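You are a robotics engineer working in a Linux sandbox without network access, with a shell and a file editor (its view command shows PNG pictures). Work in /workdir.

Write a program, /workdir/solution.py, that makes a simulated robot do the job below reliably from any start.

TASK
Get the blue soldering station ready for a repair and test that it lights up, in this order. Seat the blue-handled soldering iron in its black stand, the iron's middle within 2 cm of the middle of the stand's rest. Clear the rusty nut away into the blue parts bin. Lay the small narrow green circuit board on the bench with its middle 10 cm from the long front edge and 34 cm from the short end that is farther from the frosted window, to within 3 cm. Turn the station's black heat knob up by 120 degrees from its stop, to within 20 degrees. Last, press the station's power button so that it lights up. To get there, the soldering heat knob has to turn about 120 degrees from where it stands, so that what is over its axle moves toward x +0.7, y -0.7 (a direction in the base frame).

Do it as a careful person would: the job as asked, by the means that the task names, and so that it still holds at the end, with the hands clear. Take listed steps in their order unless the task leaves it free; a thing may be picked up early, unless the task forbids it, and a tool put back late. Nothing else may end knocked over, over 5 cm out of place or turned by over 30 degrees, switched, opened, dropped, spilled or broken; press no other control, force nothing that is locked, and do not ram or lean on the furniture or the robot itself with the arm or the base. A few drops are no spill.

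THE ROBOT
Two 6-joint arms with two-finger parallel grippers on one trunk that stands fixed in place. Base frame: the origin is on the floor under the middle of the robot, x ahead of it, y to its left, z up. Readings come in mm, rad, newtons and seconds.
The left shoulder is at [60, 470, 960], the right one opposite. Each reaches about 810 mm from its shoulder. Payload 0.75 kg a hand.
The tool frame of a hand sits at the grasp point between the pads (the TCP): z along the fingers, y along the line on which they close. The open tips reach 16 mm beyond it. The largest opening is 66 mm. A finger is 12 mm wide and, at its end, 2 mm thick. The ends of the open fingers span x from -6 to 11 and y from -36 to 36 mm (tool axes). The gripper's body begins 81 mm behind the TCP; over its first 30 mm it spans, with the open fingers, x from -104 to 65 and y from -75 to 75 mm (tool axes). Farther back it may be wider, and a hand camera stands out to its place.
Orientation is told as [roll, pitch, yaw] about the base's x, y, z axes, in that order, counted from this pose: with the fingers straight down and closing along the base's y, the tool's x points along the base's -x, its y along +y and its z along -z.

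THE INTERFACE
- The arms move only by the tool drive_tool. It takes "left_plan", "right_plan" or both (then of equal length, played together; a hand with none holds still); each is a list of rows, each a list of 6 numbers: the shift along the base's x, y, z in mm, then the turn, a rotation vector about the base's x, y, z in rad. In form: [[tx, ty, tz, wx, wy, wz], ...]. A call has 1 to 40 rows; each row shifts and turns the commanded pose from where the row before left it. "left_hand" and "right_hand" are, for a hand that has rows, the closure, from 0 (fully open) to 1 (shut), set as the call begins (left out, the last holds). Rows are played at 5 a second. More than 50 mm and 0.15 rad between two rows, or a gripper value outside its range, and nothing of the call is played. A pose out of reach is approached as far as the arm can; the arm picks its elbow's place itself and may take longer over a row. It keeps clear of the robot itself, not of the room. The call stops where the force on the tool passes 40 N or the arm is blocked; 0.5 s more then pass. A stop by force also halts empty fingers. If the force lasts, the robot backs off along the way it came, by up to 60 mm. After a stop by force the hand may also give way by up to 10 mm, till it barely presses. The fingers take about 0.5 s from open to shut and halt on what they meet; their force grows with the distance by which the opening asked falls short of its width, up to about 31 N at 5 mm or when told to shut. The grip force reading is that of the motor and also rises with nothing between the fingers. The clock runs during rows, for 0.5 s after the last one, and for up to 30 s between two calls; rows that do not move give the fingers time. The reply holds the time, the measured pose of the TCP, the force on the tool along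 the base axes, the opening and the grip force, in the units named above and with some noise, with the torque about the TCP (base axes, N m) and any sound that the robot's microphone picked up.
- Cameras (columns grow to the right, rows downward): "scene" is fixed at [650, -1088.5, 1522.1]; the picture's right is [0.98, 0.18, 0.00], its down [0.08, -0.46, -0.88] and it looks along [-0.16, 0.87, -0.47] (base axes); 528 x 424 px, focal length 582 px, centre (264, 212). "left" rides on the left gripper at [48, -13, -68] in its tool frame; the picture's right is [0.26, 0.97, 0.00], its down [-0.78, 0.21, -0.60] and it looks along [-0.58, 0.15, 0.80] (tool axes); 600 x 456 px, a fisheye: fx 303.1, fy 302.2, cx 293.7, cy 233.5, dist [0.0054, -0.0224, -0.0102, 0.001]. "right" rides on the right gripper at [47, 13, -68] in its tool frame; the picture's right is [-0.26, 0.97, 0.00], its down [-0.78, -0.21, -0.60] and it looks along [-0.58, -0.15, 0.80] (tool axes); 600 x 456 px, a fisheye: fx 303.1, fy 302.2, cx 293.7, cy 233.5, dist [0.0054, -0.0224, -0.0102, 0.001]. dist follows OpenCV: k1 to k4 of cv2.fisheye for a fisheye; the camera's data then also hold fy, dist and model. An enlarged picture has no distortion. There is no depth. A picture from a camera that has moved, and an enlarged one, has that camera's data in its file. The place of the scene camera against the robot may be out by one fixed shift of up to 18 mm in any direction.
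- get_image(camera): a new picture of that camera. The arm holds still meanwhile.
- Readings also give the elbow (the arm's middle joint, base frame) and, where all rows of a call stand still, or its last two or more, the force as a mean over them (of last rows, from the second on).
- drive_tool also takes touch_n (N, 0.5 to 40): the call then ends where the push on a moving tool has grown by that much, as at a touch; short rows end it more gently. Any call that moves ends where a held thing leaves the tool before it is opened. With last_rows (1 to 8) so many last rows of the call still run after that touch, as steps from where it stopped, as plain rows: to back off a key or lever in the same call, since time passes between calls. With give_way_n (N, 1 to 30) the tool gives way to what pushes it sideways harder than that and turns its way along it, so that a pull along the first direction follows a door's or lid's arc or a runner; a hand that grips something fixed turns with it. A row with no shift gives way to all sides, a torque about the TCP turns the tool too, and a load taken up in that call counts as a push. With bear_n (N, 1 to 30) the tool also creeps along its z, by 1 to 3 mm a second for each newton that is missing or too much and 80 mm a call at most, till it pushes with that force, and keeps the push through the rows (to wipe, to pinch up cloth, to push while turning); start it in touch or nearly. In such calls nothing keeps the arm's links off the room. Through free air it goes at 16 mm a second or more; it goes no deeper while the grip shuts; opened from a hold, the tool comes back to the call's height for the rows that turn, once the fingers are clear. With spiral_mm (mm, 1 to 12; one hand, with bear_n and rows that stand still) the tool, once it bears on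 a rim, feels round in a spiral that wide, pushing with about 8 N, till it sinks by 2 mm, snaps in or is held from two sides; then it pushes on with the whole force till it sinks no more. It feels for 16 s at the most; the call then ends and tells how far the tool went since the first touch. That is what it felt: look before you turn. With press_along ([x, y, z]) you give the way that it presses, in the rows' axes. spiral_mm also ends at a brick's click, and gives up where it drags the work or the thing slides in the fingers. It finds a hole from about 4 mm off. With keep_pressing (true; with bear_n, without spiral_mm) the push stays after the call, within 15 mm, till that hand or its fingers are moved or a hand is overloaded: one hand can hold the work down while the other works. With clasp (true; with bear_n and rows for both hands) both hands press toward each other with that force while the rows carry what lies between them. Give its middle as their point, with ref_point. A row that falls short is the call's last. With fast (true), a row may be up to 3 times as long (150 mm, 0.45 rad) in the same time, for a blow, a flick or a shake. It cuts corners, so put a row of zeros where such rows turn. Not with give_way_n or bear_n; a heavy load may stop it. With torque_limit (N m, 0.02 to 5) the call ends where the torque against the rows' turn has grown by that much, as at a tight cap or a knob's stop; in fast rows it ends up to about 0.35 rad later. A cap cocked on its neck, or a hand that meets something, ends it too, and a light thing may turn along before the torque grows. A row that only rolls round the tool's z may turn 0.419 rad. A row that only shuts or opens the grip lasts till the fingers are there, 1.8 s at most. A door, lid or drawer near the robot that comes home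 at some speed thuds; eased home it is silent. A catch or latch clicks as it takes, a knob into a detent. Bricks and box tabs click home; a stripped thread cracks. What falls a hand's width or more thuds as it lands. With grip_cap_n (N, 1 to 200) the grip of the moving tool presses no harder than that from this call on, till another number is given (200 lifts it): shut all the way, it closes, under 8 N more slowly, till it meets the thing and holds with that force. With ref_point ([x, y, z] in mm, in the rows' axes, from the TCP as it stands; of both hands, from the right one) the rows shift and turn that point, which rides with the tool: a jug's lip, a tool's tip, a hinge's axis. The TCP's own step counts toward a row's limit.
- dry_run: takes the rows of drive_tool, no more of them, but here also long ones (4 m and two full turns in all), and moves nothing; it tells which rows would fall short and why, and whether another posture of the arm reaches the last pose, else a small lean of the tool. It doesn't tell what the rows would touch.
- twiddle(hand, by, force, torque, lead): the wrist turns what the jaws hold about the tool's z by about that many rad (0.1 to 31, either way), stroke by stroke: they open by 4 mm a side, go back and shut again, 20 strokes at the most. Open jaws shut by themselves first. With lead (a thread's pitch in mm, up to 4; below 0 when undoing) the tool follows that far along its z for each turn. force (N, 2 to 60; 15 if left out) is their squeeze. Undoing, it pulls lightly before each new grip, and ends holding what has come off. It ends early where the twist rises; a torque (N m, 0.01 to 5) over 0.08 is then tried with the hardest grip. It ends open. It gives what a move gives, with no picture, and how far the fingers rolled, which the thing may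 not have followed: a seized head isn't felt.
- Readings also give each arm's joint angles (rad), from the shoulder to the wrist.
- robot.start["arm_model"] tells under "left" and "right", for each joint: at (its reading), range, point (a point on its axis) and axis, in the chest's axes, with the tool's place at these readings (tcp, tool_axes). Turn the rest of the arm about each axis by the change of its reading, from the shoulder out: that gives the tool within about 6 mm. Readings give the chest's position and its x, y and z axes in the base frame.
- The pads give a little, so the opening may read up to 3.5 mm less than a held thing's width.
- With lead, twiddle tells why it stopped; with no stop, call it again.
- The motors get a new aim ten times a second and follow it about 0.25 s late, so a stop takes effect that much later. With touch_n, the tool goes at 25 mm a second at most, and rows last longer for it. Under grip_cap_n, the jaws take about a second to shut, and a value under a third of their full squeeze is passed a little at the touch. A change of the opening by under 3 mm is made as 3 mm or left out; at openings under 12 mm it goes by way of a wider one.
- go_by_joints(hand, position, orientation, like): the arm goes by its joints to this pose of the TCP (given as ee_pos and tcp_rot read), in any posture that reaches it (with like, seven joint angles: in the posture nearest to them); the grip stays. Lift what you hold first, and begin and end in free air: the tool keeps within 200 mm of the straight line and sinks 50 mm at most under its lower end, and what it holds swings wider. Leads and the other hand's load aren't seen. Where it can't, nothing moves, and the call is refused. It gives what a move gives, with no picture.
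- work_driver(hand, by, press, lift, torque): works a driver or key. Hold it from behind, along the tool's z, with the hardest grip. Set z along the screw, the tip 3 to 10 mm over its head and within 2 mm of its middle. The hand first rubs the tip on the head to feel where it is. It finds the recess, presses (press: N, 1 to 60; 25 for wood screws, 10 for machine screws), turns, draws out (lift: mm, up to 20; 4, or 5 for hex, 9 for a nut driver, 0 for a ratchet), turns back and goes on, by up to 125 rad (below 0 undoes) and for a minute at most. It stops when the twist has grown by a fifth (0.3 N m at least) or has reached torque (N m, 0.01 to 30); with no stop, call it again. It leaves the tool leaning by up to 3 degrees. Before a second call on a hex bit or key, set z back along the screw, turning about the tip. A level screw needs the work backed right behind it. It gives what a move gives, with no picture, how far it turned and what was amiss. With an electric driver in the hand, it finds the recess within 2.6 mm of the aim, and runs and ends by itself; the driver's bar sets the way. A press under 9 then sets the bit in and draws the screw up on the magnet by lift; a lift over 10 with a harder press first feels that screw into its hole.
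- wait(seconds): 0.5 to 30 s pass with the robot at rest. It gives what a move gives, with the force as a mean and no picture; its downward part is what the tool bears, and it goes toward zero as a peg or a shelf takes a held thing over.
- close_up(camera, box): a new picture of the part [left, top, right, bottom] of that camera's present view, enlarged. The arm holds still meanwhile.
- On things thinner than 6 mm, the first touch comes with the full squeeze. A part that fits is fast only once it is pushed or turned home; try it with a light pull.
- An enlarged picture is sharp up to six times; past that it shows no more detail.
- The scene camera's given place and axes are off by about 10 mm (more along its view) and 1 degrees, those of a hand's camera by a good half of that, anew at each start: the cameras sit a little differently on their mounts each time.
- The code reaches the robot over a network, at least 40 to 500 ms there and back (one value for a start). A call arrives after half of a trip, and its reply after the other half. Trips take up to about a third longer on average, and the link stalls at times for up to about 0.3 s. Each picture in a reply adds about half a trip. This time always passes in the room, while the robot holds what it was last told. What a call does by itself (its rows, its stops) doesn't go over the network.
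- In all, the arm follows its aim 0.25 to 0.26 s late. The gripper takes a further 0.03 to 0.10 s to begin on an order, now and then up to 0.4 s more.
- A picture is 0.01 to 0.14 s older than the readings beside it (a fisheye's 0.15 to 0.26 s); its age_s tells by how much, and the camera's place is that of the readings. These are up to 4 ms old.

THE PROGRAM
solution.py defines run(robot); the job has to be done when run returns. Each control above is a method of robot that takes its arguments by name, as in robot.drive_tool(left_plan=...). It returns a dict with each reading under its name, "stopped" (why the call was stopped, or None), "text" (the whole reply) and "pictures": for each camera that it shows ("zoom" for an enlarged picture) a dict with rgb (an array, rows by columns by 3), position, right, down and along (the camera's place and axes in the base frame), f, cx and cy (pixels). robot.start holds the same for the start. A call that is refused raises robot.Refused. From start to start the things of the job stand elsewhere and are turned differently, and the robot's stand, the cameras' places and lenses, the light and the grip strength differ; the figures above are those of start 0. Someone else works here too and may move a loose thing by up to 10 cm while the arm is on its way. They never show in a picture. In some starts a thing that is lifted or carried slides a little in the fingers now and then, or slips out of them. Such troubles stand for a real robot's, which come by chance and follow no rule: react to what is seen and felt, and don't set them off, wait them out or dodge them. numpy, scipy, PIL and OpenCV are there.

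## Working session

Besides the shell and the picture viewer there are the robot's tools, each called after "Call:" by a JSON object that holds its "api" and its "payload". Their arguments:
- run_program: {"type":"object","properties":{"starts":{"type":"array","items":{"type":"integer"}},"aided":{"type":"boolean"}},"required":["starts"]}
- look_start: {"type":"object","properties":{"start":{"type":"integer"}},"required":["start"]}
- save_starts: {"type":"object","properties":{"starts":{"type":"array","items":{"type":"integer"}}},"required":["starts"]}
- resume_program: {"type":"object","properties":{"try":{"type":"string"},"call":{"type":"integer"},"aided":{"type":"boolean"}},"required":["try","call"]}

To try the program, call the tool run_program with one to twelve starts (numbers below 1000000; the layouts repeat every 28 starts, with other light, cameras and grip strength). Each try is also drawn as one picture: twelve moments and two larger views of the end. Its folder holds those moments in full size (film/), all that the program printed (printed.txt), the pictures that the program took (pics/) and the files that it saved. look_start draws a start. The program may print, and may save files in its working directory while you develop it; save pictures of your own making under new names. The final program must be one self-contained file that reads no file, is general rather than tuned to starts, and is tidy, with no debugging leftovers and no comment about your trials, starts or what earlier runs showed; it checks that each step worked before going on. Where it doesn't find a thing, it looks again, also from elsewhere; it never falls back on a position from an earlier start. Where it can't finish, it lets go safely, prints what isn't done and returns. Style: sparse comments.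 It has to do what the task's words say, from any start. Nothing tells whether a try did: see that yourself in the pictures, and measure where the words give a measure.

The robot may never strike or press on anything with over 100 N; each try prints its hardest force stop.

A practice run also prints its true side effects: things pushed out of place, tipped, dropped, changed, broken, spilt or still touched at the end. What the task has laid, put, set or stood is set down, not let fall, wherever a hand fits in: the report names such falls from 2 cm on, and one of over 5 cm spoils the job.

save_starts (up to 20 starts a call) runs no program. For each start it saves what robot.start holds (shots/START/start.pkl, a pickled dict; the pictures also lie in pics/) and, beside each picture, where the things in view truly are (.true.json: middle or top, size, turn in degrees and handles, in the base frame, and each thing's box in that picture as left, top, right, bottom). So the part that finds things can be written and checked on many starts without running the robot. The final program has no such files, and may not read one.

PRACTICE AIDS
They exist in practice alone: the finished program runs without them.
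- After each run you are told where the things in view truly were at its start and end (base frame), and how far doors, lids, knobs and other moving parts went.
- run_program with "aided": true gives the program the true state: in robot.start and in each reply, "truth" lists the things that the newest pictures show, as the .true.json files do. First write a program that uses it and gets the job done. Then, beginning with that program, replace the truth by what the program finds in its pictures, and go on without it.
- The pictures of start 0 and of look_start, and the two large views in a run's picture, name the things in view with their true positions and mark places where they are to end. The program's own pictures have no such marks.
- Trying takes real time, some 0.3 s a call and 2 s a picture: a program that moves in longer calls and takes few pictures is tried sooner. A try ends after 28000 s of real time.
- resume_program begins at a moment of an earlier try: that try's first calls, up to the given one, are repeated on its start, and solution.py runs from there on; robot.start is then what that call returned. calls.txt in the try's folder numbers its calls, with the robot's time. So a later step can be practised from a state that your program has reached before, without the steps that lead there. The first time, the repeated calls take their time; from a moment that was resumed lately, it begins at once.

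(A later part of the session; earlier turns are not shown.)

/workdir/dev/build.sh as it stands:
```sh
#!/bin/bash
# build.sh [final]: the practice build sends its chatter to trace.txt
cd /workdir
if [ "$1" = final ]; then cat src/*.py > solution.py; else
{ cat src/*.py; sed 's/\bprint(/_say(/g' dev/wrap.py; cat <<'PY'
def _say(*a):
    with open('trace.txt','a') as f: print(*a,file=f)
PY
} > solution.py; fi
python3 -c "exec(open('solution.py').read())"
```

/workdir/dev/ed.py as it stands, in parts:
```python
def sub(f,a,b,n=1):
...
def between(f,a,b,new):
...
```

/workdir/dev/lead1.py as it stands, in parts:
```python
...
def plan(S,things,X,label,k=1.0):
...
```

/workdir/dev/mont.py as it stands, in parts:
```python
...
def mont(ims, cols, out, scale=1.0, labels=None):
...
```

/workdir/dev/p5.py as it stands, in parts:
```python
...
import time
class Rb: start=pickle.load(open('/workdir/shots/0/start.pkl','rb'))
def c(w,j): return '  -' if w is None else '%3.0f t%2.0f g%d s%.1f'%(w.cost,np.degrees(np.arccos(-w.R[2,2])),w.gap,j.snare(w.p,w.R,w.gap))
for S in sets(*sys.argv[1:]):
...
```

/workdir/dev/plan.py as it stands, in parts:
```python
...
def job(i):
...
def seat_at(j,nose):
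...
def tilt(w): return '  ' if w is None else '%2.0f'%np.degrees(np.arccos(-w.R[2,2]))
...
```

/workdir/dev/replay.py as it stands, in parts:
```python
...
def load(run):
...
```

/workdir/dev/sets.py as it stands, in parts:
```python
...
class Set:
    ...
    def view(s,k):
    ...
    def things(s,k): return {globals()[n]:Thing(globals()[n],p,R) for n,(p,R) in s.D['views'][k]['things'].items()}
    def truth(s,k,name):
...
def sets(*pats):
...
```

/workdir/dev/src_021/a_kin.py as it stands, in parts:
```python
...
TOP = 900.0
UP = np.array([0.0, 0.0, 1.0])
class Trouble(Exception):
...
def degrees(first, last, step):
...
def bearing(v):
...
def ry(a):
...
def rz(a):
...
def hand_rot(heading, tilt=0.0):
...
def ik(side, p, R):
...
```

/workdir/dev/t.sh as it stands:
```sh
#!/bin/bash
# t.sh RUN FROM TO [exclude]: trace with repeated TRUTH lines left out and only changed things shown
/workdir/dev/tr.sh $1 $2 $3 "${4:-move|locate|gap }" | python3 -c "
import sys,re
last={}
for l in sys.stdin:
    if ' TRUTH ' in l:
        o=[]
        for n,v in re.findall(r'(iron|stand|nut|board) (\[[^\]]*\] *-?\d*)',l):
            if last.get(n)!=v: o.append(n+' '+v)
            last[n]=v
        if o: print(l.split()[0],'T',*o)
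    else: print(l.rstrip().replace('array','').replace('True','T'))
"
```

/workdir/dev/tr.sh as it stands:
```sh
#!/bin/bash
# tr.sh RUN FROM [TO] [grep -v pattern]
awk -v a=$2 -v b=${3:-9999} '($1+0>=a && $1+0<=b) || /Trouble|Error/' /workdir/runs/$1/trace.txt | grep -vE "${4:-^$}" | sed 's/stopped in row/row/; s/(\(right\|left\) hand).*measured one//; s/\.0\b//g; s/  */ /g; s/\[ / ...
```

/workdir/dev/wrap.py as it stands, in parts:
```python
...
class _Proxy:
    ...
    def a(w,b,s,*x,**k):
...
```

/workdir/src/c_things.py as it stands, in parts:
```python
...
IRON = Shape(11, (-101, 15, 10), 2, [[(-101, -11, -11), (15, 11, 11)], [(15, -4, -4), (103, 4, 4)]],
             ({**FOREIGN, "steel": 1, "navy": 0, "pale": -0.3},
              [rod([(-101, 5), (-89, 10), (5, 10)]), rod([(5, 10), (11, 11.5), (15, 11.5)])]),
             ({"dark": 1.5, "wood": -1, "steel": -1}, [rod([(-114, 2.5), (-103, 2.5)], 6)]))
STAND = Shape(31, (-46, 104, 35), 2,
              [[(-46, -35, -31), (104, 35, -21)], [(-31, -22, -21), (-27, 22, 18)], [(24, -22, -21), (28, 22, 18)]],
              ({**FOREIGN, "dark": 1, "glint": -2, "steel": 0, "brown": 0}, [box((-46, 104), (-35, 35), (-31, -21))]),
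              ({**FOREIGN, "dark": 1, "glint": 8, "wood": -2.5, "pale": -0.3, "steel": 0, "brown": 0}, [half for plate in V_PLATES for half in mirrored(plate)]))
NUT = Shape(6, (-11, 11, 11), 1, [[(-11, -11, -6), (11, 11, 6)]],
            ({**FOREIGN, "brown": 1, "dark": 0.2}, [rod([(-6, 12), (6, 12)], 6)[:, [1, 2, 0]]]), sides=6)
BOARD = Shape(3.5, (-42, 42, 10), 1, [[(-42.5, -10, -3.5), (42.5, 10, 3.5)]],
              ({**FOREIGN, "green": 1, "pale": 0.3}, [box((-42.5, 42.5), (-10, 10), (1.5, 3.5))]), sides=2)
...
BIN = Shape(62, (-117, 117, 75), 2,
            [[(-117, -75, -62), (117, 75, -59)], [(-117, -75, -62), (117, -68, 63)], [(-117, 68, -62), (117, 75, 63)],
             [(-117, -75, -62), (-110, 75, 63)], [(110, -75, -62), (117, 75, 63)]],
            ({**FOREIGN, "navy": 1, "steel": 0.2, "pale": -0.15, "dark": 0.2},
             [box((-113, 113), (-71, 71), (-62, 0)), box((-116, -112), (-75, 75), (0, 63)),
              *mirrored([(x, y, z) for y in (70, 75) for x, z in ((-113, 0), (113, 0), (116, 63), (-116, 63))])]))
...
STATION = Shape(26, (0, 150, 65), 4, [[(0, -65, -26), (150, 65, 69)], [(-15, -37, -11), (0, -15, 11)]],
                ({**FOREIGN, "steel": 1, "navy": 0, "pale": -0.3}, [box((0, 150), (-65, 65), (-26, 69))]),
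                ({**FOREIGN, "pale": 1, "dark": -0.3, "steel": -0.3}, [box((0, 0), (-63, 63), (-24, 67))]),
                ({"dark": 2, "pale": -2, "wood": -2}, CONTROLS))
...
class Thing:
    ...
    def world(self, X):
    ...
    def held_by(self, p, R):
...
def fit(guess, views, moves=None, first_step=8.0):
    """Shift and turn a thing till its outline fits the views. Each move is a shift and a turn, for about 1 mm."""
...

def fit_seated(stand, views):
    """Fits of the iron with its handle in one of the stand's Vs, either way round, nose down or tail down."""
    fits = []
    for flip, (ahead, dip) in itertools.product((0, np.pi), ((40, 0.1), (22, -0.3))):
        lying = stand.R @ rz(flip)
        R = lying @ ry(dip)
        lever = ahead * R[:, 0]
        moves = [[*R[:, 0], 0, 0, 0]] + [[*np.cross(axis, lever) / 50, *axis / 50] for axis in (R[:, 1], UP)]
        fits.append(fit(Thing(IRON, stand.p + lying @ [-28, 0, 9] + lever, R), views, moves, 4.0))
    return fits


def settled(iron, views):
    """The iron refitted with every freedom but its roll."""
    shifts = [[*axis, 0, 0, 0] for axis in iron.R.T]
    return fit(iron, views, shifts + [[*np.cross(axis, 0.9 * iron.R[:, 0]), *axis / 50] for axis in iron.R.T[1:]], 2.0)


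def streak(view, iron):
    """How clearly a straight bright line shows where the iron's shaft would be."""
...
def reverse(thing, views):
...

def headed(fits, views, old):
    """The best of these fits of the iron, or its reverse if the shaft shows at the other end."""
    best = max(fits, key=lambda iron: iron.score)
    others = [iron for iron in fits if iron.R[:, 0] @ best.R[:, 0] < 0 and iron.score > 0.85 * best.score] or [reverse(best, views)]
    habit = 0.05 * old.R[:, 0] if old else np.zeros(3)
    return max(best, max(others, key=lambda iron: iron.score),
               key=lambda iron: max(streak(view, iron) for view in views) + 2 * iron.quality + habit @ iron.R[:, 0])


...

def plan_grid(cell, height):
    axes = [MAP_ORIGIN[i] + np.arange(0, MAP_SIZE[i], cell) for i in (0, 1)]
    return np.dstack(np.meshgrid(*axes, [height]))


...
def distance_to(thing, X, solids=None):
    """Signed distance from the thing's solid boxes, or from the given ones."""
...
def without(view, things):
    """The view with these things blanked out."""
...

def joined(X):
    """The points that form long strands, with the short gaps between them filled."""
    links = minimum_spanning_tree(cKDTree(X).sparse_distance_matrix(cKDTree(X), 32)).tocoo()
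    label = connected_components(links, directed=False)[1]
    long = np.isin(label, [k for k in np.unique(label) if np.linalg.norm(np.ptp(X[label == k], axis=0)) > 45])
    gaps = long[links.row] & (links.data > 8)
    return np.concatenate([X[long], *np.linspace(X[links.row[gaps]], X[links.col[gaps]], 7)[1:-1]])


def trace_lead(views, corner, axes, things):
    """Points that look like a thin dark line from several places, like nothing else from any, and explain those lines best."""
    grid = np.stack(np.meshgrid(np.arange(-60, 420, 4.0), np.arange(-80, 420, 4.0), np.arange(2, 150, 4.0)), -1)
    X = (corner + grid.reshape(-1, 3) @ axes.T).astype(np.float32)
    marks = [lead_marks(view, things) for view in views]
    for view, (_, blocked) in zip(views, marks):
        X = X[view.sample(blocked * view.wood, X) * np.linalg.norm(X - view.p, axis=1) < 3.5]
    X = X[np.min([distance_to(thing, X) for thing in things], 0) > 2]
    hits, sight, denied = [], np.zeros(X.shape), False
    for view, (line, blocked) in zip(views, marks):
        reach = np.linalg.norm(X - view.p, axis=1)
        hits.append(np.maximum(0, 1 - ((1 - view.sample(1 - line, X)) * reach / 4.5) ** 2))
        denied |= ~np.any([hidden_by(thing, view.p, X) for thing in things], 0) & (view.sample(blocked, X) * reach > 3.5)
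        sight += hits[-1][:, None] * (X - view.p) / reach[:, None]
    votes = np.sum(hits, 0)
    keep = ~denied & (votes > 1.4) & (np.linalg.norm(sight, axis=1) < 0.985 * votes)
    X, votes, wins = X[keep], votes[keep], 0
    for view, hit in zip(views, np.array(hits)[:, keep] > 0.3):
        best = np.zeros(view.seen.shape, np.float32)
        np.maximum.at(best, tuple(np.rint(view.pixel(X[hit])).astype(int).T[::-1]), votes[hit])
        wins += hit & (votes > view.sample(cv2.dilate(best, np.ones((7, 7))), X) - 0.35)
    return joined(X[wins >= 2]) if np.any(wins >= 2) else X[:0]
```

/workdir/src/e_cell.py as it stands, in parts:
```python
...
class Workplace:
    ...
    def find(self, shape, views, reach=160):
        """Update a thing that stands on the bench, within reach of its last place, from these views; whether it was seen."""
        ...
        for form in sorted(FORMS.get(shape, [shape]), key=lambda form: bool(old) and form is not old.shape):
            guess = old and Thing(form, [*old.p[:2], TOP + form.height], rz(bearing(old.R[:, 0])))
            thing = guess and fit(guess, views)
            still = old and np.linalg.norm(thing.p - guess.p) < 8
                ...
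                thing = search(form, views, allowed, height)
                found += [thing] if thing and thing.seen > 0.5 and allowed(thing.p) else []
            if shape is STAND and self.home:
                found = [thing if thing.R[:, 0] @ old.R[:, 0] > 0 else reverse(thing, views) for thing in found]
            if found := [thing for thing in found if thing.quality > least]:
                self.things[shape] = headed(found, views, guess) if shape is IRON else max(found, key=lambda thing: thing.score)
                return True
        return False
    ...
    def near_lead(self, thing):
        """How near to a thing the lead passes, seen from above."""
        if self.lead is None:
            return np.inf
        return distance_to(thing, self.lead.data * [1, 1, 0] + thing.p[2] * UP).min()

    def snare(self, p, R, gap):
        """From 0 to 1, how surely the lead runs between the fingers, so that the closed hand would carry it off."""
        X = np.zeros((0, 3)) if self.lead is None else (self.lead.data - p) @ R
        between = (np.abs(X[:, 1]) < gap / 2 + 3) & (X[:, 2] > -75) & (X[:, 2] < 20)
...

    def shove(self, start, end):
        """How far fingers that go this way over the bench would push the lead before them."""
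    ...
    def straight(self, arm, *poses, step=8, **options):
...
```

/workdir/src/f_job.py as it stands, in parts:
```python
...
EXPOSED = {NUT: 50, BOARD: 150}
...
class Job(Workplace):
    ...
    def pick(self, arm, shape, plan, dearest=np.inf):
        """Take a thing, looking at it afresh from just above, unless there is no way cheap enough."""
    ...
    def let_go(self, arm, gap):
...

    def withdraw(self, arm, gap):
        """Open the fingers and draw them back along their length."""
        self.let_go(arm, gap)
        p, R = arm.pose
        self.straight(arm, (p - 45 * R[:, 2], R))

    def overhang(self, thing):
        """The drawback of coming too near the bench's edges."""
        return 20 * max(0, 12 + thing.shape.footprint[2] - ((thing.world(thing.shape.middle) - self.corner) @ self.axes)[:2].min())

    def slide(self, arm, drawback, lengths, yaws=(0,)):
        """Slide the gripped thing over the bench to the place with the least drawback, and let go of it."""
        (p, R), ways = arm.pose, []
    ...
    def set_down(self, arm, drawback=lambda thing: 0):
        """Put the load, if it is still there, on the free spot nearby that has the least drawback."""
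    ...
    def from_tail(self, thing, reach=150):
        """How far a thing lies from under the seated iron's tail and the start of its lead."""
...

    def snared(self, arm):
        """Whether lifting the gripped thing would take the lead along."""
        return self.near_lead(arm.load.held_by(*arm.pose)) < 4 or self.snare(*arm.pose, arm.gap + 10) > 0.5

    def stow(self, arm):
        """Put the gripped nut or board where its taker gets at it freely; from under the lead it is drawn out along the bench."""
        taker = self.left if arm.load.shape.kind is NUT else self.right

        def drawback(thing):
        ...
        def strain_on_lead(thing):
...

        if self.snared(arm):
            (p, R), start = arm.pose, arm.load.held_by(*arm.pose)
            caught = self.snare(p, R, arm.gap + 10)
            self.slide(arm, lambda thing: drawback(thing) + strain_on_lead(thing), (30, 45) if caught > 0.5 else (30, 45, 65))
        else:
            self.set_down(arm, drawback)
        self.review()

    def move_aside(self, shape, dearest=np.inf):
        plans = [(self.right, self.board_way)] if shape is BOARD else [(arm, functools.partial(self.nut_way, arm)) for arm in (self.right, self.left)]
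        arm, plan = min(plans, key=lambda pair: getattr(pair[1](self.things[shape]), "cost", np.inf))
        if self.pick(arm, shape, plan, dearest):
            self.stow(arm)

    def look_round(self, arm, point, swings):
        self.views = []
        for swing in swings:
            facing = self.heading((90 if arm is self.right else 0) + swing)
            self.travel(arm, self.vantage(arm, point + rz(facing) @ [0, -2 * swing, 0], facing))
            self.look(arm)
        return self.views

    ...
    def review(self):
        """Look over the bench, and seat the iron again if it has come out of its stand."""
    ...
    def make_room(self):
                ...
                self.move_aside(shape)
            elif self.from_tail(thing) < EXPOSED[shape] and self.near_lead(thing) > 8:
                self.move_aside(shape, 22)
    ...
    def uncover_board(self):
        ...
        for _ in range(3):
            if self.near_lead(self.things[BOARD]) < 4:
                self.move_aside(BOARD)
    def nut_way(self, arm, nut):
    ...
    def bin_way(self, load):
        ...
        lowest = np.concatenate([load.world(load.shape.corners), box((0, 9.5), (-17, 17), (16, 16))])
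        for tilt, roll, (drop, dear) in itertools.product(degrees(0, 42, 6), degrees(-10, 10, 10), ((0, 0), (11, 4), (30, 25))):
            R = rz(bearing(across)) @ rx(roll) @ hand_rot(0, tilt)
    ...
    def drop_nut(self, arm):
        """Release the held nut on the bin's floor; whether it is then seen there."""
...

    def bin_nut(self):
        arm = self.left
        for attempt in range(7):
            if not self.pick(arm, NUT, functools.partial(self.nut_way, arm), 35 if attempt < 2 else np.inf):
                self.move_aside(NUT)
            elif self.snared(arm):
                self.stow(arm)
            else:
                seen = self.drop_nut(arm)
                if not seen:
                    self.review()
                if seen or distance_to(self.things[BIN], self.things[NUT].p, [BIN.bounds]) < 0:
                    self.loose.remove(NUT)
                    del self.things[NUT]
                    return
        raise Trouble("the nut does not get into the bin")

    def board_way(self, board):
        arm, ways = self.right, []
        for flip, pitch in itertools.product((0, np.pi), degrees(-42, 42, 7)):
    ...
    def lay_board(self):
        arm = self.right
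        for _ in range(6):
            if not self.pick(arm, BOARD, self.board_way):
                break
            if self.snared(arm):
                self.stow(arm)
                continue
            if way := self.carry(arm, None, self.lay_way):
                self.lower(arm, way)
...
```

```bash
cd /workdir; cat > dev/rs.py <<'E'
exec(open('/workdir/dev/sets.py').read())
S=Set('023_start21')
def B(p): return ((p-S.corner)@S.axes).round(1)
ks=[k for k in S.keys if 98<k<=111]; V=[S.view(k) for k in ks]; T=S.things(ks[-2]); old=T[IRON]
print(ks,B(old.p),old.R[:,0]@S.axes*10,B(np.array(S.truth(111,'soldering iron')['centre'])))
V=[without(v,[T[STATION],T[BIN]]) for v in V]
for t in [fit(Thing(IRON, old.p, rz(bearing(old.R[:, 0])) @ ry(-np.arcsin(old.R[2, 0]))), V, first_step=4.0)]+fit_seated(T[STAND],V):
    s=settled(t,V); print(B(t.p),t.R[:,0]@S.axes*10,'%.0f %.2f'%(t.score,t.quality),np.array([streak(v,t) for v in V])*10,'|',B(s.p),'%.0f %.2f'%(s.score,s.quality))
def planof(S,k,n=6):
    ks=[x for x in S.keys if x<=k][-n:]; V=[S.view(x) for x in ks]; T=S.things(ks[-1])
    return V,T,trace_lead(V,S.corner,S.axes,list(T.values()))
exec('def plan'+open('/workdir/dev/lead1.py').read().split('def plan')[1].split('if __name__')[0])
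ims=[]
for run,kk in (('023_start9',(33,89,138,162)),('023_start5',(33,64,89,115))):
    S=Set(run)
    for k in kk:
        V,T,X=planof(S,k); ims+=[plan(S,T,X,f'{run} {k}')]
mont.mont(ims,4,'/workdir/dev/a.png',0.72)
E
python3 dev/rs.py; dev/t.sh 023_start5 0 400 'locate|  move|gap .* ->|find bin|find stand|find iron|find c|# scan|# review|load |iron_off|# stow|# slide' | cut -c1-170 | head -60
```

```text
[101, 103, 105, 107, 109, 111] [199.1 147.7  38. ] [ 6.6  7.4 -1. ] [199.1 150.1  38. ]
[200.1 148.9  37.8] [ 5.8  8.1 -1. ] 6917 0.96 [-0.1  0.2  0.4  0.1  0.   0.2] | [200.8 149.7  38.7] 6934 0.95
[158.4  92.3  44.4] [-5.3 -8.2  2.2] 5809 0.86 [0.1 0.2 2.5 0.1 0.2 7. ] | [154.3  85.3  47.3] 6715 0.90
[147.5  89.7  67.7] [-6.5 -7.2  2.4] 4071 0.61 [0.  0.2 0.1 0.  0.2 4.5] | [153.2  83.5  47.6] 6148 0.88
[197.7 152.1  36.6] [ 5.8  8.1 -0.8] 6038 0.84 [ 0.   0.2  0.5  0.   0.  -0. ] | [199.6 146.4  41.7] 6987 0.93
[196.7 148.4  44.3] [ 5.6  8.3 -0.3] 6421 0.87 [0.1 0.2 0.5 0.  0.  0.1] | [200.3 147.   41.3] 6831 0.93
3 T iron [533,-244,911] -45 stand [394,-109,931] -55 nut [449,28,906] -42 board [317,-91,903] 45
11 find nut T [76.4 238.9 6 ] yaw 154 q 0.55 seen 1.00 moved None
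19 ##### make_room
33 find nut T [76 239.1 6 ] yaw 154 q 0.53 seen 1.00 moved [-0.4 0.2 0 ]
33 ##### seat_iron
33 iron_way cost 0.7 gap 50 z [0 0 -10] x [10 0.1 0 ]
39 seat_way cost 0.2 gap 36 z [0.2 1 -9.9] x [-1.8 -9.8 -1 ]
41 T iron [392,-110,978] -146
41 ##### hunt stand
43 T iron [430,-208,1072] -134
43 seat_way cost 0.2 gap 36 z [0.2 1 -9.9] x [-1.7 -9.8 -1 ]
45 T iron [392,-109,977] -145
54 T iron [385,-116,936] -145
64 find nut T [76.4 239.6 6 ] yaw 151 q 0.50 seen 1.00 moved [0.5 0.5 0 ]
64 ##### uncover_board
64 ##### bin_nut
64 nut_way cost 37.1 gap 33 z [5.3 3.8 -7.6] x [4.7 6.1 6.4]
64 ##### move_aside nut
64 nut_way cost 38.4 gap 33 z [5.3 3.8 -7.6] x [4.7 6.1 6.4]
64 nut_way cost 37.1 gap 33 z [5.3 3.8 -7.6] x [4.7 6.1 6.4]
64 nut_way cost 37.1 gap 33 z [5.3 3.8 -7.6] x [4.7 6.1 6.4]
69 find nut T [76.2 239.2 6 ] yaw 154 q 0.61 seen 1.00 moved [-0.2 -0.4 0 ]
72 snared T near -4 gate 0
81 T iron [385,-116,936] -144 nut [474,45,906] -19
91 find nut T [81.8 269.7 6 ] yaw -3 q 0.42 seen 1.00 moved [34.1 36 2.4]
91 nut_way cost 50.6 gap 33 z [3 5.8 -7.6] x [1.5 7.6 6.4]
91 ##### move_aside nut
91 nut_way cost 38.9 gap 39 z [-1.3 6.3 -7.7] x [1.6 -7.5 -6.4]
91 nut_way cost 50.6 gap 33 z [3 5.8 -7.6] x [1.5 7.6 6.4]
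91 nut_way cost 38.9 gap 39 z [-1.3 6.3 -7.7] x [1.6 -7.5 -6.4]
94 find nut T [82.2 267.6 6 ] yaw -9 q 0.44 seen 1.00 moved [0.4 -2 0 ]
97 snared T near -6 gate 1
103 T iron [386,-119,938] -140 nut [452,65,906] -8
113 find nut T [52.5 268 6 ] yaw -51 q 0.42 seen 1.00 moved [-1 3.8 0 ]
113 nut_way cost 55.1 gap 39 z [1.8 6.3 -7.6] x [0.1 -7.7 -6.4]
117 find nut T [51.5 265.9 6 ] yaw -77 q 0.46 seen 1.00 moved [-0.9 -2 0 ]
117 nut_way cost 62.9 gap 46 z [1.4 5.3 -8.4] x [0.5 -8.5 -5.2]
120 find nut T [52 266.4 6 ] yaw 72 q 0.47 seen 1.00 moved [0.4 0.5 0 ]
120 nut_way cost 61.7 gap 39 z [1.4 6.4 -7.6] x [0.4 -7.7 -6.4]
123 find nut T [51.4 265.5 6 ] yaw 45 q 0.43 seen 1.00 moved [-0.6 -0.9 0 ]
123 nut_way cost 63.9 gap 46 z [1.2 5.3 -8.4] x [-0.7 8.5 5.2]
127 find nut T [52.1 267.6 6 ] yaw -112 q 0.50 seen 1.00 moved [0.7 2.1 0 ]
127 nut_way cost 56.6 gap 39 z [1.9 6.2 -7.6] x [-0.1 -7.7 -6.4]
131 find nut T [52.4 267 6 ] yaw -109 q 0.44 seen 1.00 moved [0.3 -0.7 0 ]
135 snared T near -6 gate 0.5
135 snared T near -6 gate 0.5
143 T nut [442,42,906] -15
153 find nut T [60.9 244.2 6 ] yaw 120 q 0.58 seen 1.00 moved [0.5 6.2 0.1]
153 nut_way cost 51.6 gap 33 z [2.3 2 -9.5] x [-2.9 9.5 1.3]
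158 find nut T [60.4 245.1 6 ] yaw 120 q 0.72 seen 1.00 moved [-0.5 0.9 0 ]
161 snared T near 1 gate 0.7
161 snared T near 1 gate 0.7
169 T nut [428,71,906] -1
179 find nut T [30.9 253.9 6 ] yaw 72 q 0.62 seen 1.00 moved [-1.6 0.8 -1.2]
179 nut_way cost 47.1 gap 39 z [4.2 3.4 -8.4] x [-7.9 -3.2 -5.2]
182 find nut T [31.4 255.3 6 ] yaw 72 q 0.68 seen 1.00 moved [0.5 1.4 0 ]
185 snared T near -6 gate 1
185 snared T near -6 gate 1
192 T nut [420,49,906] -18
202 find nut T [40.4 233.5 6 ] yaw 118 q 0.73 seen 1.00 moved [1.1 6.5 0.1]
```

View /workdir/dev/a.png

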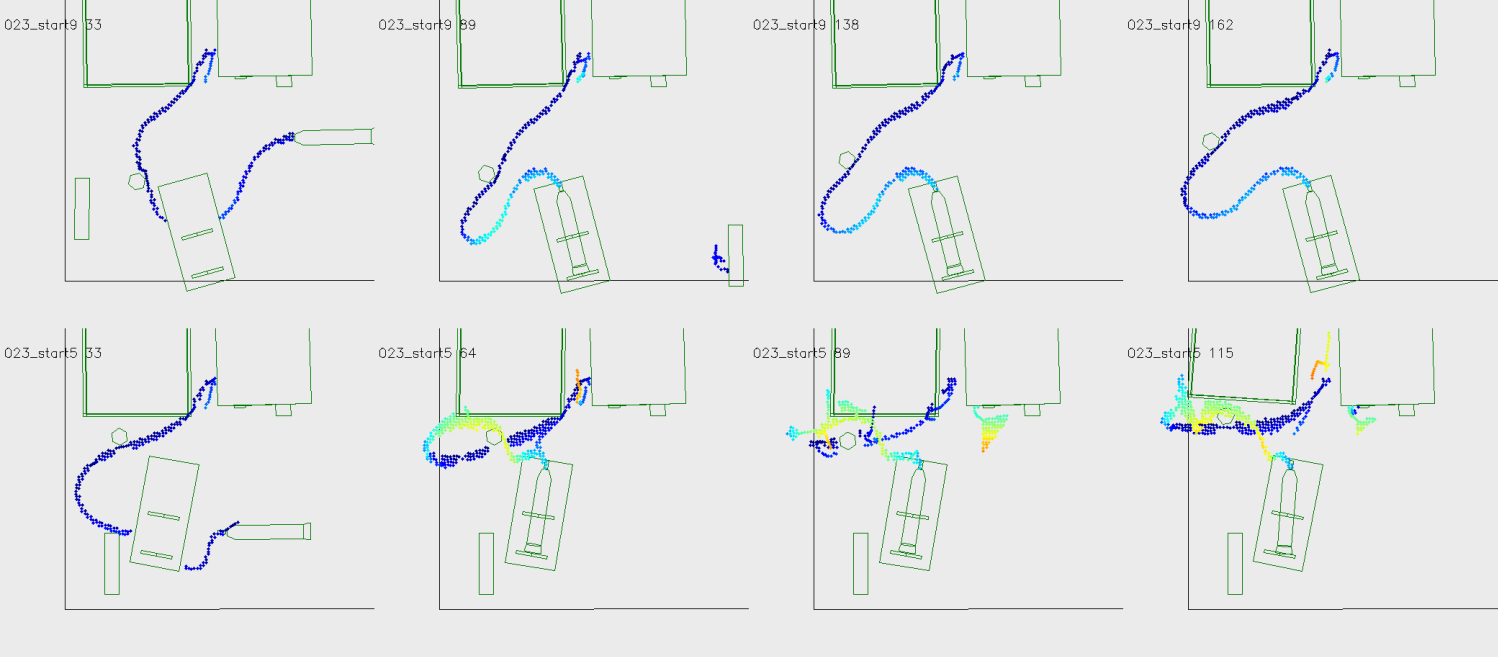

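```bash
cd /workdir; dev/t.sh 023_start5 68 82 'locate|TRUTH' | cut -c1-150 | head -14; cat > dev/dir4.py <<'E'
exec(open('/workdir/dev/sets.py').read())
for S in sets(*sys.argv[1:]):
    ks=[k for k in S.keys if k<=33]; T=S.things(ks[-1])
    if IRON not in T: continue
    V=[without(S.view(k),[T[STATION],T[BIN]]) for k in ks]
    a=fit(T[IRON],V); b=reverse(a,V)
    print(S.run,len(V),'dir %.1f'%(a.R[:,0]@S.axes[:,0]),'streak %.2f %.2f q %.2f %.2f margin %.2f'%(sa:=max(streak(v,a) for v in V),sb:=max(streak(v,b) for v in V),a.quality,b.quality,sa-sb+2*(a.quality-b.quality)),flush=True)
E
python3 dev/dir4.py '021*' '023*' '019*' '017*'
```

```text
68 move L 55 calls 2 at [413 29 948] err [0 -2.1 1.3] F [-4 9 1] gap 33.1
69 find nut T [76.2 239.2 6 ] yaw 154 q 0.61 seen 1.00 moved [-0.2 -0.4 0 ]
70 move L 4 at [430 27 926] err [-0.4 -0.6 -0.6] F [-7 15 -0] gap 33.1
71 move L 4 at [440 24 915] err [-1.6 -1.4 2 ] F [-10 14 4] gap 33.1
72 gap 0 -> 22.2 33.3
72 ##### stow
72 snared T near -4 gate 0
72 ##### slide
74 move L 5 calls 2 at [419 42 915] err [-1.2 1.5 -2.9] F [1 9 2] gap 2.3
75 gap 20.3 -> 20.3 0
76 move L 6 at [385 42 949] err [-0.6 -0.7 1 ] F [8 -15 -4] gap 20.3
76 ##### review
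76 ##### scan
77 gap 66 -> 65.9 0.1
021_start11 13 dir 1.0 streak 0.41 0.09 q 0.75 0.69 margin 0.46
021_start13 13 dir 1.0 streak 0.45 0.02 q 0.82 0.76 margin 0.56
021_start16 13 dir 1.0 streak 0.37 0.07 q 0.79 0.73 margin 0.42
021_start17 13 dir 1.0 streak 0.34 0.06 q 0.80 0.75 margin 0.38
021_start18 13 dir 1.0 streak 0.44 0.04 q 0.74 0.68 margin 0.54
021_start21 13 dir 1.0 streak 0.32 0.05 q 0.74 0.67 margin 0.42
021_start23 13 dir 1.0 streak 0.40 0.18 q 0.81 0.75 margin 0.34
021_start24 13 dir 1.0 streak 0.45 0.11 q 0.80 0.73 margin 0.49
021_start4 13 dir 1.0 streak 0.35 0.02 q 0.78 0.73 margin 0.44
021_start5 13 dir 1.0 streak 0.53 0.02 q 0.81 0.73 margin 0.66
021_start6 13 dir 1.0 streak 0.32 0.02 q 0.75 0.68 margin 0.43
021_start9 13 dir 1.0 streak 0.35 0.07 q 0.76 0.70 margin 0.42
023_start21 13 dir 1.0 streak 0.32 0.05 q 0.74 0.67 margin 0.41
023_start5 13 dir 1.0 streak 0.52 0.02 q 0.80 0.72 margin 0.67
023_start9 13 dir 1.0 streak 0.35 0.07 q 0.76 0.70 margin 0.42
019_start1 10 dir 0.6 streak 0.64 0.13 q 0.19 0.24 margin 0.41
019_start13 10 dir 0.8 streak 0.49 0.02 q 0.08 0.14 margin 0.33
019_start23 10 dir 1.0 streak 0.19 0.04 q 0.29 0.38 margin -0.02
019_start25 10 dir -0.2 streak 0.18 0.02 q 0.13 0.19 margin 0.05
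019_start26 10 dir -0.1 streak 0.06 0.02 q 0.16 0.21 margin -0.05
019_start4 10 dir 0.3 streak 0.03 0.02 q 0.37 0.37 margin -0.00
019_start5 10 dir -0.2 streak 0.14 0.02 q 0.14 0.20 margin -0.00
019_start9 9 dir 1.0 streak 0.37 0.08 q 0.47 0.40 margin 0.43
017_start0 10 dir 0.6 streak 0.10 0.05 q -0.20 -0.26 margin 0.18
017_start10 11 dir 0.5 streak 0.02 0.02 q 0.03 0.03 margin 0.00
017_start11 9 dir -0.2 streak 0.14 0.02 q 0.00 0.00 margin 0.12
017_start15 10 dir 0.9 streak 0.02 0.02 q -0.18 -0.15 margin -0.05
017_start17 9 dir -0.7 streak 0.16 0.02 q -0.79 -0.73 margin 0.01
017_start2 9 dir 1.0 streak 0.02 0.03 q 1.02 0.00 margin 2.02
017_start20 10 dir 0.0 streak 0.02 0.03 q -0.37 -0.40 margin 0.05
017_start21 10 dir -0.4 streak 0.02 0.02 q 0.40 0.31 margin 0.19
017_start27 10 dir 0.4 streak 0.03 0.05 q 0.14 0.15 margin -0.04
017_start3 8 dir 1.0 streak 0.54 0.07 q 0.82 0.71 margin 0.69
017_start8 10 dir 0.1 streak 0.04 0.04 q -0.04 0.04 margin -0.14
```

```bash
cd /workdir; cp -r src dev/src_023; cat > /tmp/e.py <<'E'
import sys; sys.path.insert(0,'/workdir/dev')
from ed import *
between('c_things.py','def fit_seated(','def settled(','')
between('c_things.py','def headed(','def plan_grid(','''def headed(iron, views):
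    """The iron, or its reverse if the shaft shows at the other end."""
    return max(iron, reverse(iron, views), key=lambda iron: max(streak(view, iron) for view in views) + 2 * iron.quality)


def fit_raised(old, stand, views):
    """The iron on or beside its stand. One picture does not tell its height, so then it keeps the one it had."""
    fits = [fit(Thing(IRON, old.p, rz(bearing(old.R[:, 0])) @ ry(-np.arcsin(old.R[2, 0]))), views, first_step=4.0)]
    if len(views) == 1:
        return fits[0]
    lying = stand.R @ rz(np.pi * (stand.R[:, 0] @ old.R[:, 0] < 0))
    for ahead, dip in ((40, 0.1), (22, -0.3)):
        R = lying @ ry(dip)
        lever = ahead * R[:, 0]
        moves = [[*R[:, 0], 0, 0, 0]] + [[*np.cross(axis, lever) / 50, *axis / 50] for axis in (R[:, 1], UP)]
        fits.append(fit(Thing(IRON, stand.p + lying @ [-28, 0, 9] + lever, R), views, moves, 4.0))
    return settled(max(fits, key=lambda iron: iron.score), views)


''')
sub('c_things.py','''def joined(X):''','''def thinned(X):
    for _ in range(2):
        X = np.array([X[near].mean(0) for near in cKDTree(X).query_ball_point(X, 10)])
    return X


def joined(X):''')
sub('c_things.py','return joined(X[wins >= 2])','return joined(thinned(X[wins >= 2]))')
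sub('e_cell.py','''            if shape is STAND and self.home:
''','''            if shape in (STAND, IRON) and self.home:
''')
sub('e_cell.py','''                self.things[shape] = headed(found, views, guess) if shape is IRON else max(found, key=lambda thing: thing.score)
''','''                thing = max(found, key=lambda thing: thing.score)
                self.things[shape] = headed(thing, views) if shape is IRON and not self.home else thing
''')
sub('f_job.py','((0, 0), (11, 4), (30, 25))','((0, 0), (11, 4), (20, 45))')
between('f_job.py','    def overhang(','    def slide(','''    def overhang(self, thing):
        """The drawback of coming near the bench's edges."""
        inside = ((thing.world([thing.shape.middle, *thing.shape.corners]) - self.corner) @ self.axes)[:, :2]
        return 20 * max(0, 12 + thing.shape.footprint[2] - inside[0].min()) + max(0, -inside.min()) / 8

''')
between('f_job.py','    def snared(','    def stow(','''    def snared(self, arm):
        """Whether lifting the gripped thing would take the lead along."""
        thing = arm.load.held_by(*arm.pose)
        caught = arm.gap > 24 and self.near_lead(thing) < 10 if thing.shape.kind is NUT else self.near_lead(thing) < -1.5
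        return caught or self.snare(*arm.pose, arm.gap + 10) > 0.5

''')
E
python3 /tmp/e.py; cat > dev/p7.py <<'E'
exec(open('/workdir/dev/sets.py').read())
exec('def plan'+open('/workdir/dev/lead1.py').read().split('def plan')[1].split('if __name__')[0])
class Rb: start=pickle.load(open('/workdir/shots/0/start.pkl','rb'))
def c(w,j): return '  -' if w is None else '%3.0f t%2.0f g%d s%.1f'%(w.cost,np.degrees(np.arccos(-w.R[2,2])),w.gap,j.snare(w.p,w.R,w.gap))
ims=[]
for a in sys.argv[1:]:
    r,st,*kk=a.split(':'); S=Set(f'{r}_start{st}')
    for k in map(int,kk):
        j=Job(Rb); j.corner,j.axes=S.corner,S.axes
        for a in (j.left,j.right): a.read=ik(a.side,np.array([350,-200 if a is j.right else 200,1100.]),hand_rot(0))
        ks=[x for x in S.keys if x<=k][-(13 if k<34 else 6):]; V=[S.view(x) for x in ks]; j.things=S.things(ks[-1])
        for sh in (NUT,BOARD,STAND,IRON): j.find(sh,V)
        X=trace_lead(V,S.corner,S.axes,list(j.things.values())); j.lead=cKDTree(X)
        N,B=j.things[NUT],j.things[BOARD]
        print(f'{S.run} {k} nut near {j.near_lead(N):.0f} L {c(j.nut_way(j.left,N),j)} R {c(j.nut_way(j.right,N),j)} | board near {j.near_lead(B):.0f} {c(j.board_way(B),j)}',flush=True)
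        ims.append(plan(S,j.things,X,f'{r}:{st} {k}'))
mont.mont(ims,4,'/workdir/dev/a.png',0.72)
E
python3 dev/p7.py 023:9:33:89:138:162 023:5:33:64 021:17:55 021:9:33
```

```text
023_start9 33 nut near 8 L   8 t25 g46 s0.0 R   2 t 0 g46 s0.0 | board near 74   0 t 0 g44 s0.0
023_start9 89 nut near -1 L  28 t 8 g33 s0.4 R  24 t11 g33 s0.3 | board near 245   0 t 0 g44 s0.0
023_start9 138 nut near 8 L   3 t 8 g46 s0.0 R   0 t 0 g46 s0.0 | board near 274   0 t 0 g44 s0.0
023_start9 162 nut near 10 L   1 t 8 g46 s0.0 R   1 t 8 g46 s0.0 | board near 275   0 t 0 g44 s0.0
023_start5 33 nut near 0 L  27 t22 g33 s0.0 R  11 t25 g46 s0.0 | board near 3   2 t 0 g44 s0.0
023_start5 64 nut near -3 L  14 t33 g39 s0.0 R  14 t33 g39 s0.0 | board near 107   2 t 0 g44 s0.0
021_start17 55 nut near 40 L   6 t24 g46 s0.0 R   3 t16 g46 s0.0 | board near -2   3 t 0 g31 s0.0
021_start9 33 nut near 1 L  11 t33 g46 s0.0 R  11 t33 g46 s0.0 | board near 74   0 t 0 g44 s0.0
```

View /workdir/dev/a.png

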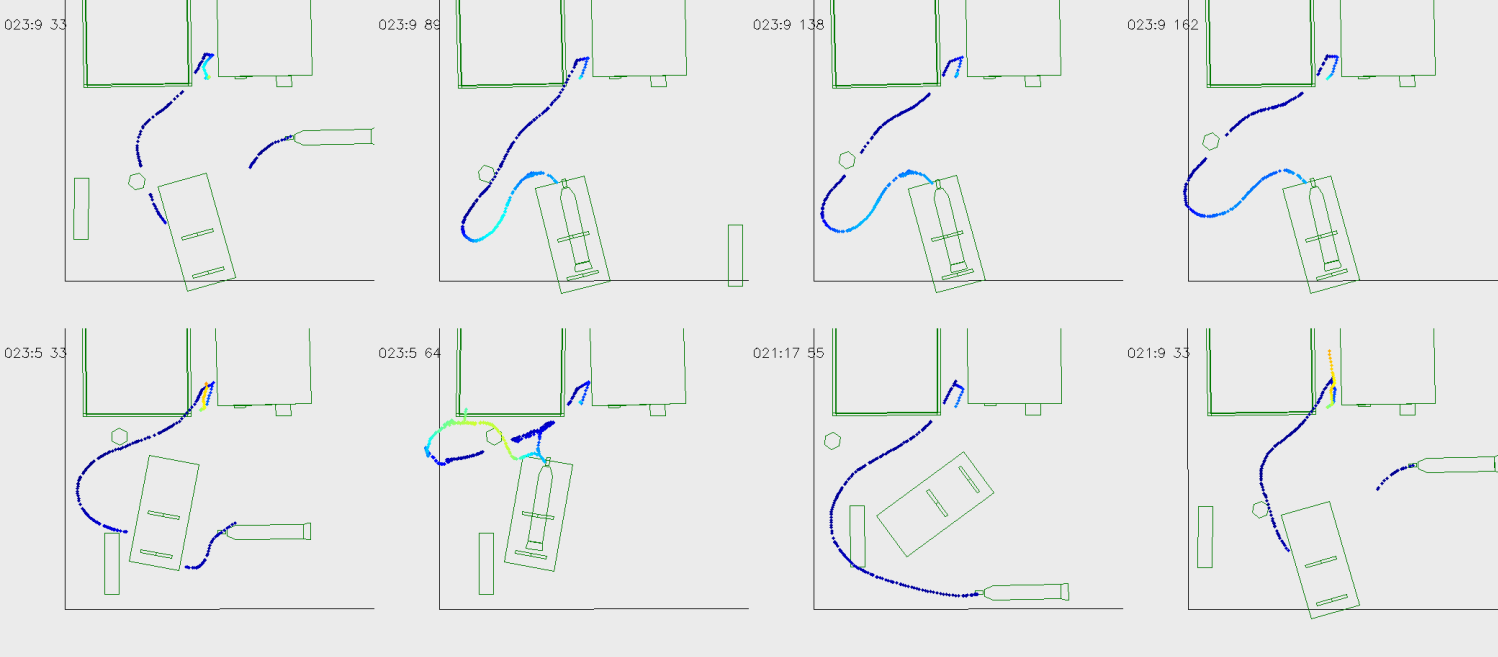

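```bash
cd /workdir; cat > /tmp/e.py <<'E'
import sys; sys.path.insert(0,'/workdir/dev')
from ed import *
sub('c_things.py','sparse_distance_matrix(cKDTree(X), 32)','sparse_distance_matrix(cKDTree(X), 46)')
sub('c_things.py','X[links.col[gaps]], 7)','X[links.col[gaps]], 9)')
between('e_cell.py','''        X = np.zeros((0, 3)) if self.lead is None''','''    def shove(''','''        if self.lead is None:
            return 0
        X, width = (self.lead.data - p) @ R, np.where(self.lead.data[:, 2] < TOP + 9, 10, 14)
        between = (np.abs(X[:, 1]) < gap / 2 + 3) & (X[:, 2] > -75) & (X[:, 2] < 20)
        return min(1, (width - np.abs(X[:, 0] - 4.5))[between].max(initial=0) / 6)

''')
between('f_job.py','''        if self.snared(arm):
            (p, R), start''','''    def look_round(''','''        if self.snared(arm):
            (p, R), start = arm.pose, arm.load.held_by(*arm.pose)
            caught = self.snare(p, R, arm.gap + 10)
            self.slide(arm, lambda thing: (drawback(thing) + strain_on_lead(thing)) / 2, (30, 45) if caught > 0.5 else (30, 45, 65))
        else:
            self.draw_back(arm)
            self.set_down(arm, drawback)
        self.review()

    def nut_taker(self, favour):
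        """The arm that gets at the nut best, with that much favour for the left one, and its plan."""
        left, right = (getattr(self.nut_way(arm, self.things[NUT]), "cost", np.inf) for arm in (self.left, self.right))
        arm = self.left if left - favour < right else self.right
        return arm, functools.partial(self.nut_way, arm)

    def move_aside(self, shape, dearest=np.inf):
        arm, plan = self.nut_taker(0) if shape is NUT else (self.right, self.board_way)
        if self.pick(arm, shape, plan, dearest):
            self.stow(arm)

''')
sub('f_job.py','''    def withdraw(self, arm, gap):
        """Open the fingers and draw them back along their length."""
        self.let_go(arm, gap)
        p, R = arm.pose
        self.straight(arm, (p - 45 * R[:, 2], R))
''','''    def draw_back(self, arm):
        p, R = arm.pose
        self.straight(arm, (p - 45 * R[:, 2], R))

    def withdraw(self, arm, gap):
        self.let_go(arm, gap)
        self.draw_back(arm)
''')
between('f_job.py','''    def bin_nut(self):''','''    def board_way(''','''    def bin_nut(self):
        for attempt in range(8):
            arm, plan = self.nut_taker(22 + 5 * attempt)
            if not self.pick(arm, NUT, plan):
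                continue
            if arm is self.right or attempt < 4 and self.snared(arm):
                self.stow(arm)
                continue
            self.draw_back(arm)
            seen = self.drop_nut(arm)
            if not seen:
                self.review()
            if seen or distance_to(self.things[BIN], self.things[NUT].p, [BIN.bounds]) < 0:
                self.loose.remove(NUT)
                del self.things[NUT]
                return
        raise Trouble("the nut does not get into the bin")

''')
sub('f_job.py','''        for _ in range(6):
            if not self.pick(arm, BOARD, self.board_way):
                break
            if self.snared(arm):
                self.stow(arm)
                continue
''','''        for attempt in range(7):
            if not self.pick(arm, BOARD, self.board_way):
                break
            if attempt < 3 and self.snared(arm):
                self.stow(arm)
                continue
            self.draw_back(arm)
''')
sub('f_job.py','''            if self.near_lead(self.things[BOARD]) < 4:''','''            if self.near_lead(self.things[BOARD]) < 0:''')
sub('f_job.py','''            elif self.from_tail(thing) < EXPOSED[shape] and self.near_lead(thing) > 8:''','''            elif self.from_tail(thing) < EXPOSED[shape] and (shape is NUT or self.near_lead(thing) > 5):''')
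E
python3 /tmp/e.py;  python3 dev/p7.py 023:9:33:89:138:162 023:5:33:64 021:17:55 021:9:33 021:5:33:64; cat > dev/p8.py <<'E'
exec(open('/workdir/dev/plan.py').read())
for i in range(28):
    j=job(i); st=j.home=j.things[STAND]; j.nose=j.axes@[1,-0.8,0]; j.nose=j.lying(st)[:,0]
    if np.linalg.norm(st.p-120*j.nose-j.things[STATION].world([-10,0,0]))<65: j.nose=-j.nose
    N=j.things[NUT]; j.things[IRON]=seat_at(j,j.nose); w=j.nut_way(j.left,N); r=j.nut_way(j.right,N)
    print(i,B(j,N.p),'tail %.0f bin %.0f'%(j.from_tail(N),distance_to(j.things[BIN],N.p)),c(w),tilt(w),c(r),tilt(r),end=' | ' if i%2==0 else '\n')
E
python3 dev/p8.py
```

```text
023_start9 33 nut near 1 L  10 t18 g46 s0.0 R   4 t 0 g46 s0.0 | board near 74   0 t 0 g44 s0.0
023_start9 89 nut near -2 L  12 t16 g33 s0.0 R  10 t 0 g39 s0.0 | board near 245   0 t 0 g44 s0.0
023_start9 138 nut near -2 L  23 t18 g33 s0.1 R  18 t18 g33 s0.1 | board near 274   0 t 0 g44 s0.0
023_start9 162 nut near -1 L  11 t 8 g46 s0.1 R   9 t16 g46 s0.0 | board near 275   0 t 0 g44 s0.0
023_start5 33 nut near 0 L  27 t22 g33 s0.0 R  11 t25 g46 s0.0 | board near 3   2 t 0 g44 s0.0
023_start5 64 nut near -3 L  14 t33 g39 s0.0 R  14 t33 g39 s0.0 | board near 107   2 t 0 g44 s0.0
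021_start17 55 nut near 40 L   6 t24 g46 s0.0 R   3 t16 g46 s0.0 | board near -2   3 t 0 g31 s0.0
021_start9 33 nut near 1 L   9 t18 g46 s0.0 R   5 t 0 g46 s0.0 | board near 74   0 t 0 g44 s0.0
021_start5 33 nut near 1 L  23 t25 g33 s0.0 R  11 t25 g46 s0.0 | board near 3   2 t 0 g44 s0.0
021_start5 64 nut near -2 L  15 t33 g33 s0.0 R  15 t33 g33 s0.0 | board near 107   2 t 0 g44 s0.0
0 [ 54. 161.] tail 51 bin 118   5 16   8 11 | 1 [ 30. 174.] tail 38 bin 97   0  0   3 24
2 [ 80. 194.] tail 34 bin 41  11 32   4 24 | 3 [ 31. 154.] tail 56 bin 127   1  8   0  0
4 [ 88. 152.] tail 98 bin 111   3 16   0  0 | 5 [ 78. 237.] tail 65 bin 26  10 33   8 32
6 [ 34. 146.] tail 82 bin 117   0  0   0  0 | 7 [ 69. 175.] tail 135 bin 87   2 16   0  0
8 [ 19. 225.] tail 71 bin 38   3 24  18 41 | 9 [102. 133.] tail 50 bin 130   3 24   0  0
10 [ 49. 165.] tail 121 bin 111   1  8   1  8 | 11 [ 31. 152.] tail 140 bin 121   0  0   2 16
12 [ 44. 133.] tail 153 bin 120   6 24   1  8 | 13 [10. 42.] tail 186 bin 220   0  0   0  0
14 [ 91. 148.] tail 78 bin 106   3 16   0  0 | 15 [ 90. 168.] tail 53 bin 94  12 32   5  8
16 [146. 180.] tail -1 bin 83  16 41  14 33 | 17 [ 27. 228.] tail 136 bin 34   7 32   3 16
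18 [ 13. 181.] tail 87 bin 83   0  0   9 40 | 19 [ 23. 155.] tail 20 bin 135   0  0   6 18
20 [ 52. 235.] tail 57 bin 29   7 32   5 24 | 21 [ 51. 165.] tail 108 bin 98   1  8   1  8
22 [ 46. 161.] tail 108 bin 84   6 24   1  8 | 23 [101. 157.] tail 95 bin 98   3 24   0  0
24 [101. 177.] tail 147 bin 85   3 16   1  8 | 25 [ 67. 208.] tail 104 bin 77   3  8   2 16
26 [ 81. 194.] tail 70 bin 44  12 40   4 24 | 27 [ 95. 236.] tail -1 bin 27  86 33  15 24
```

```bash
cd /workdir; dev/build.sh
```

```text
(no output)
```

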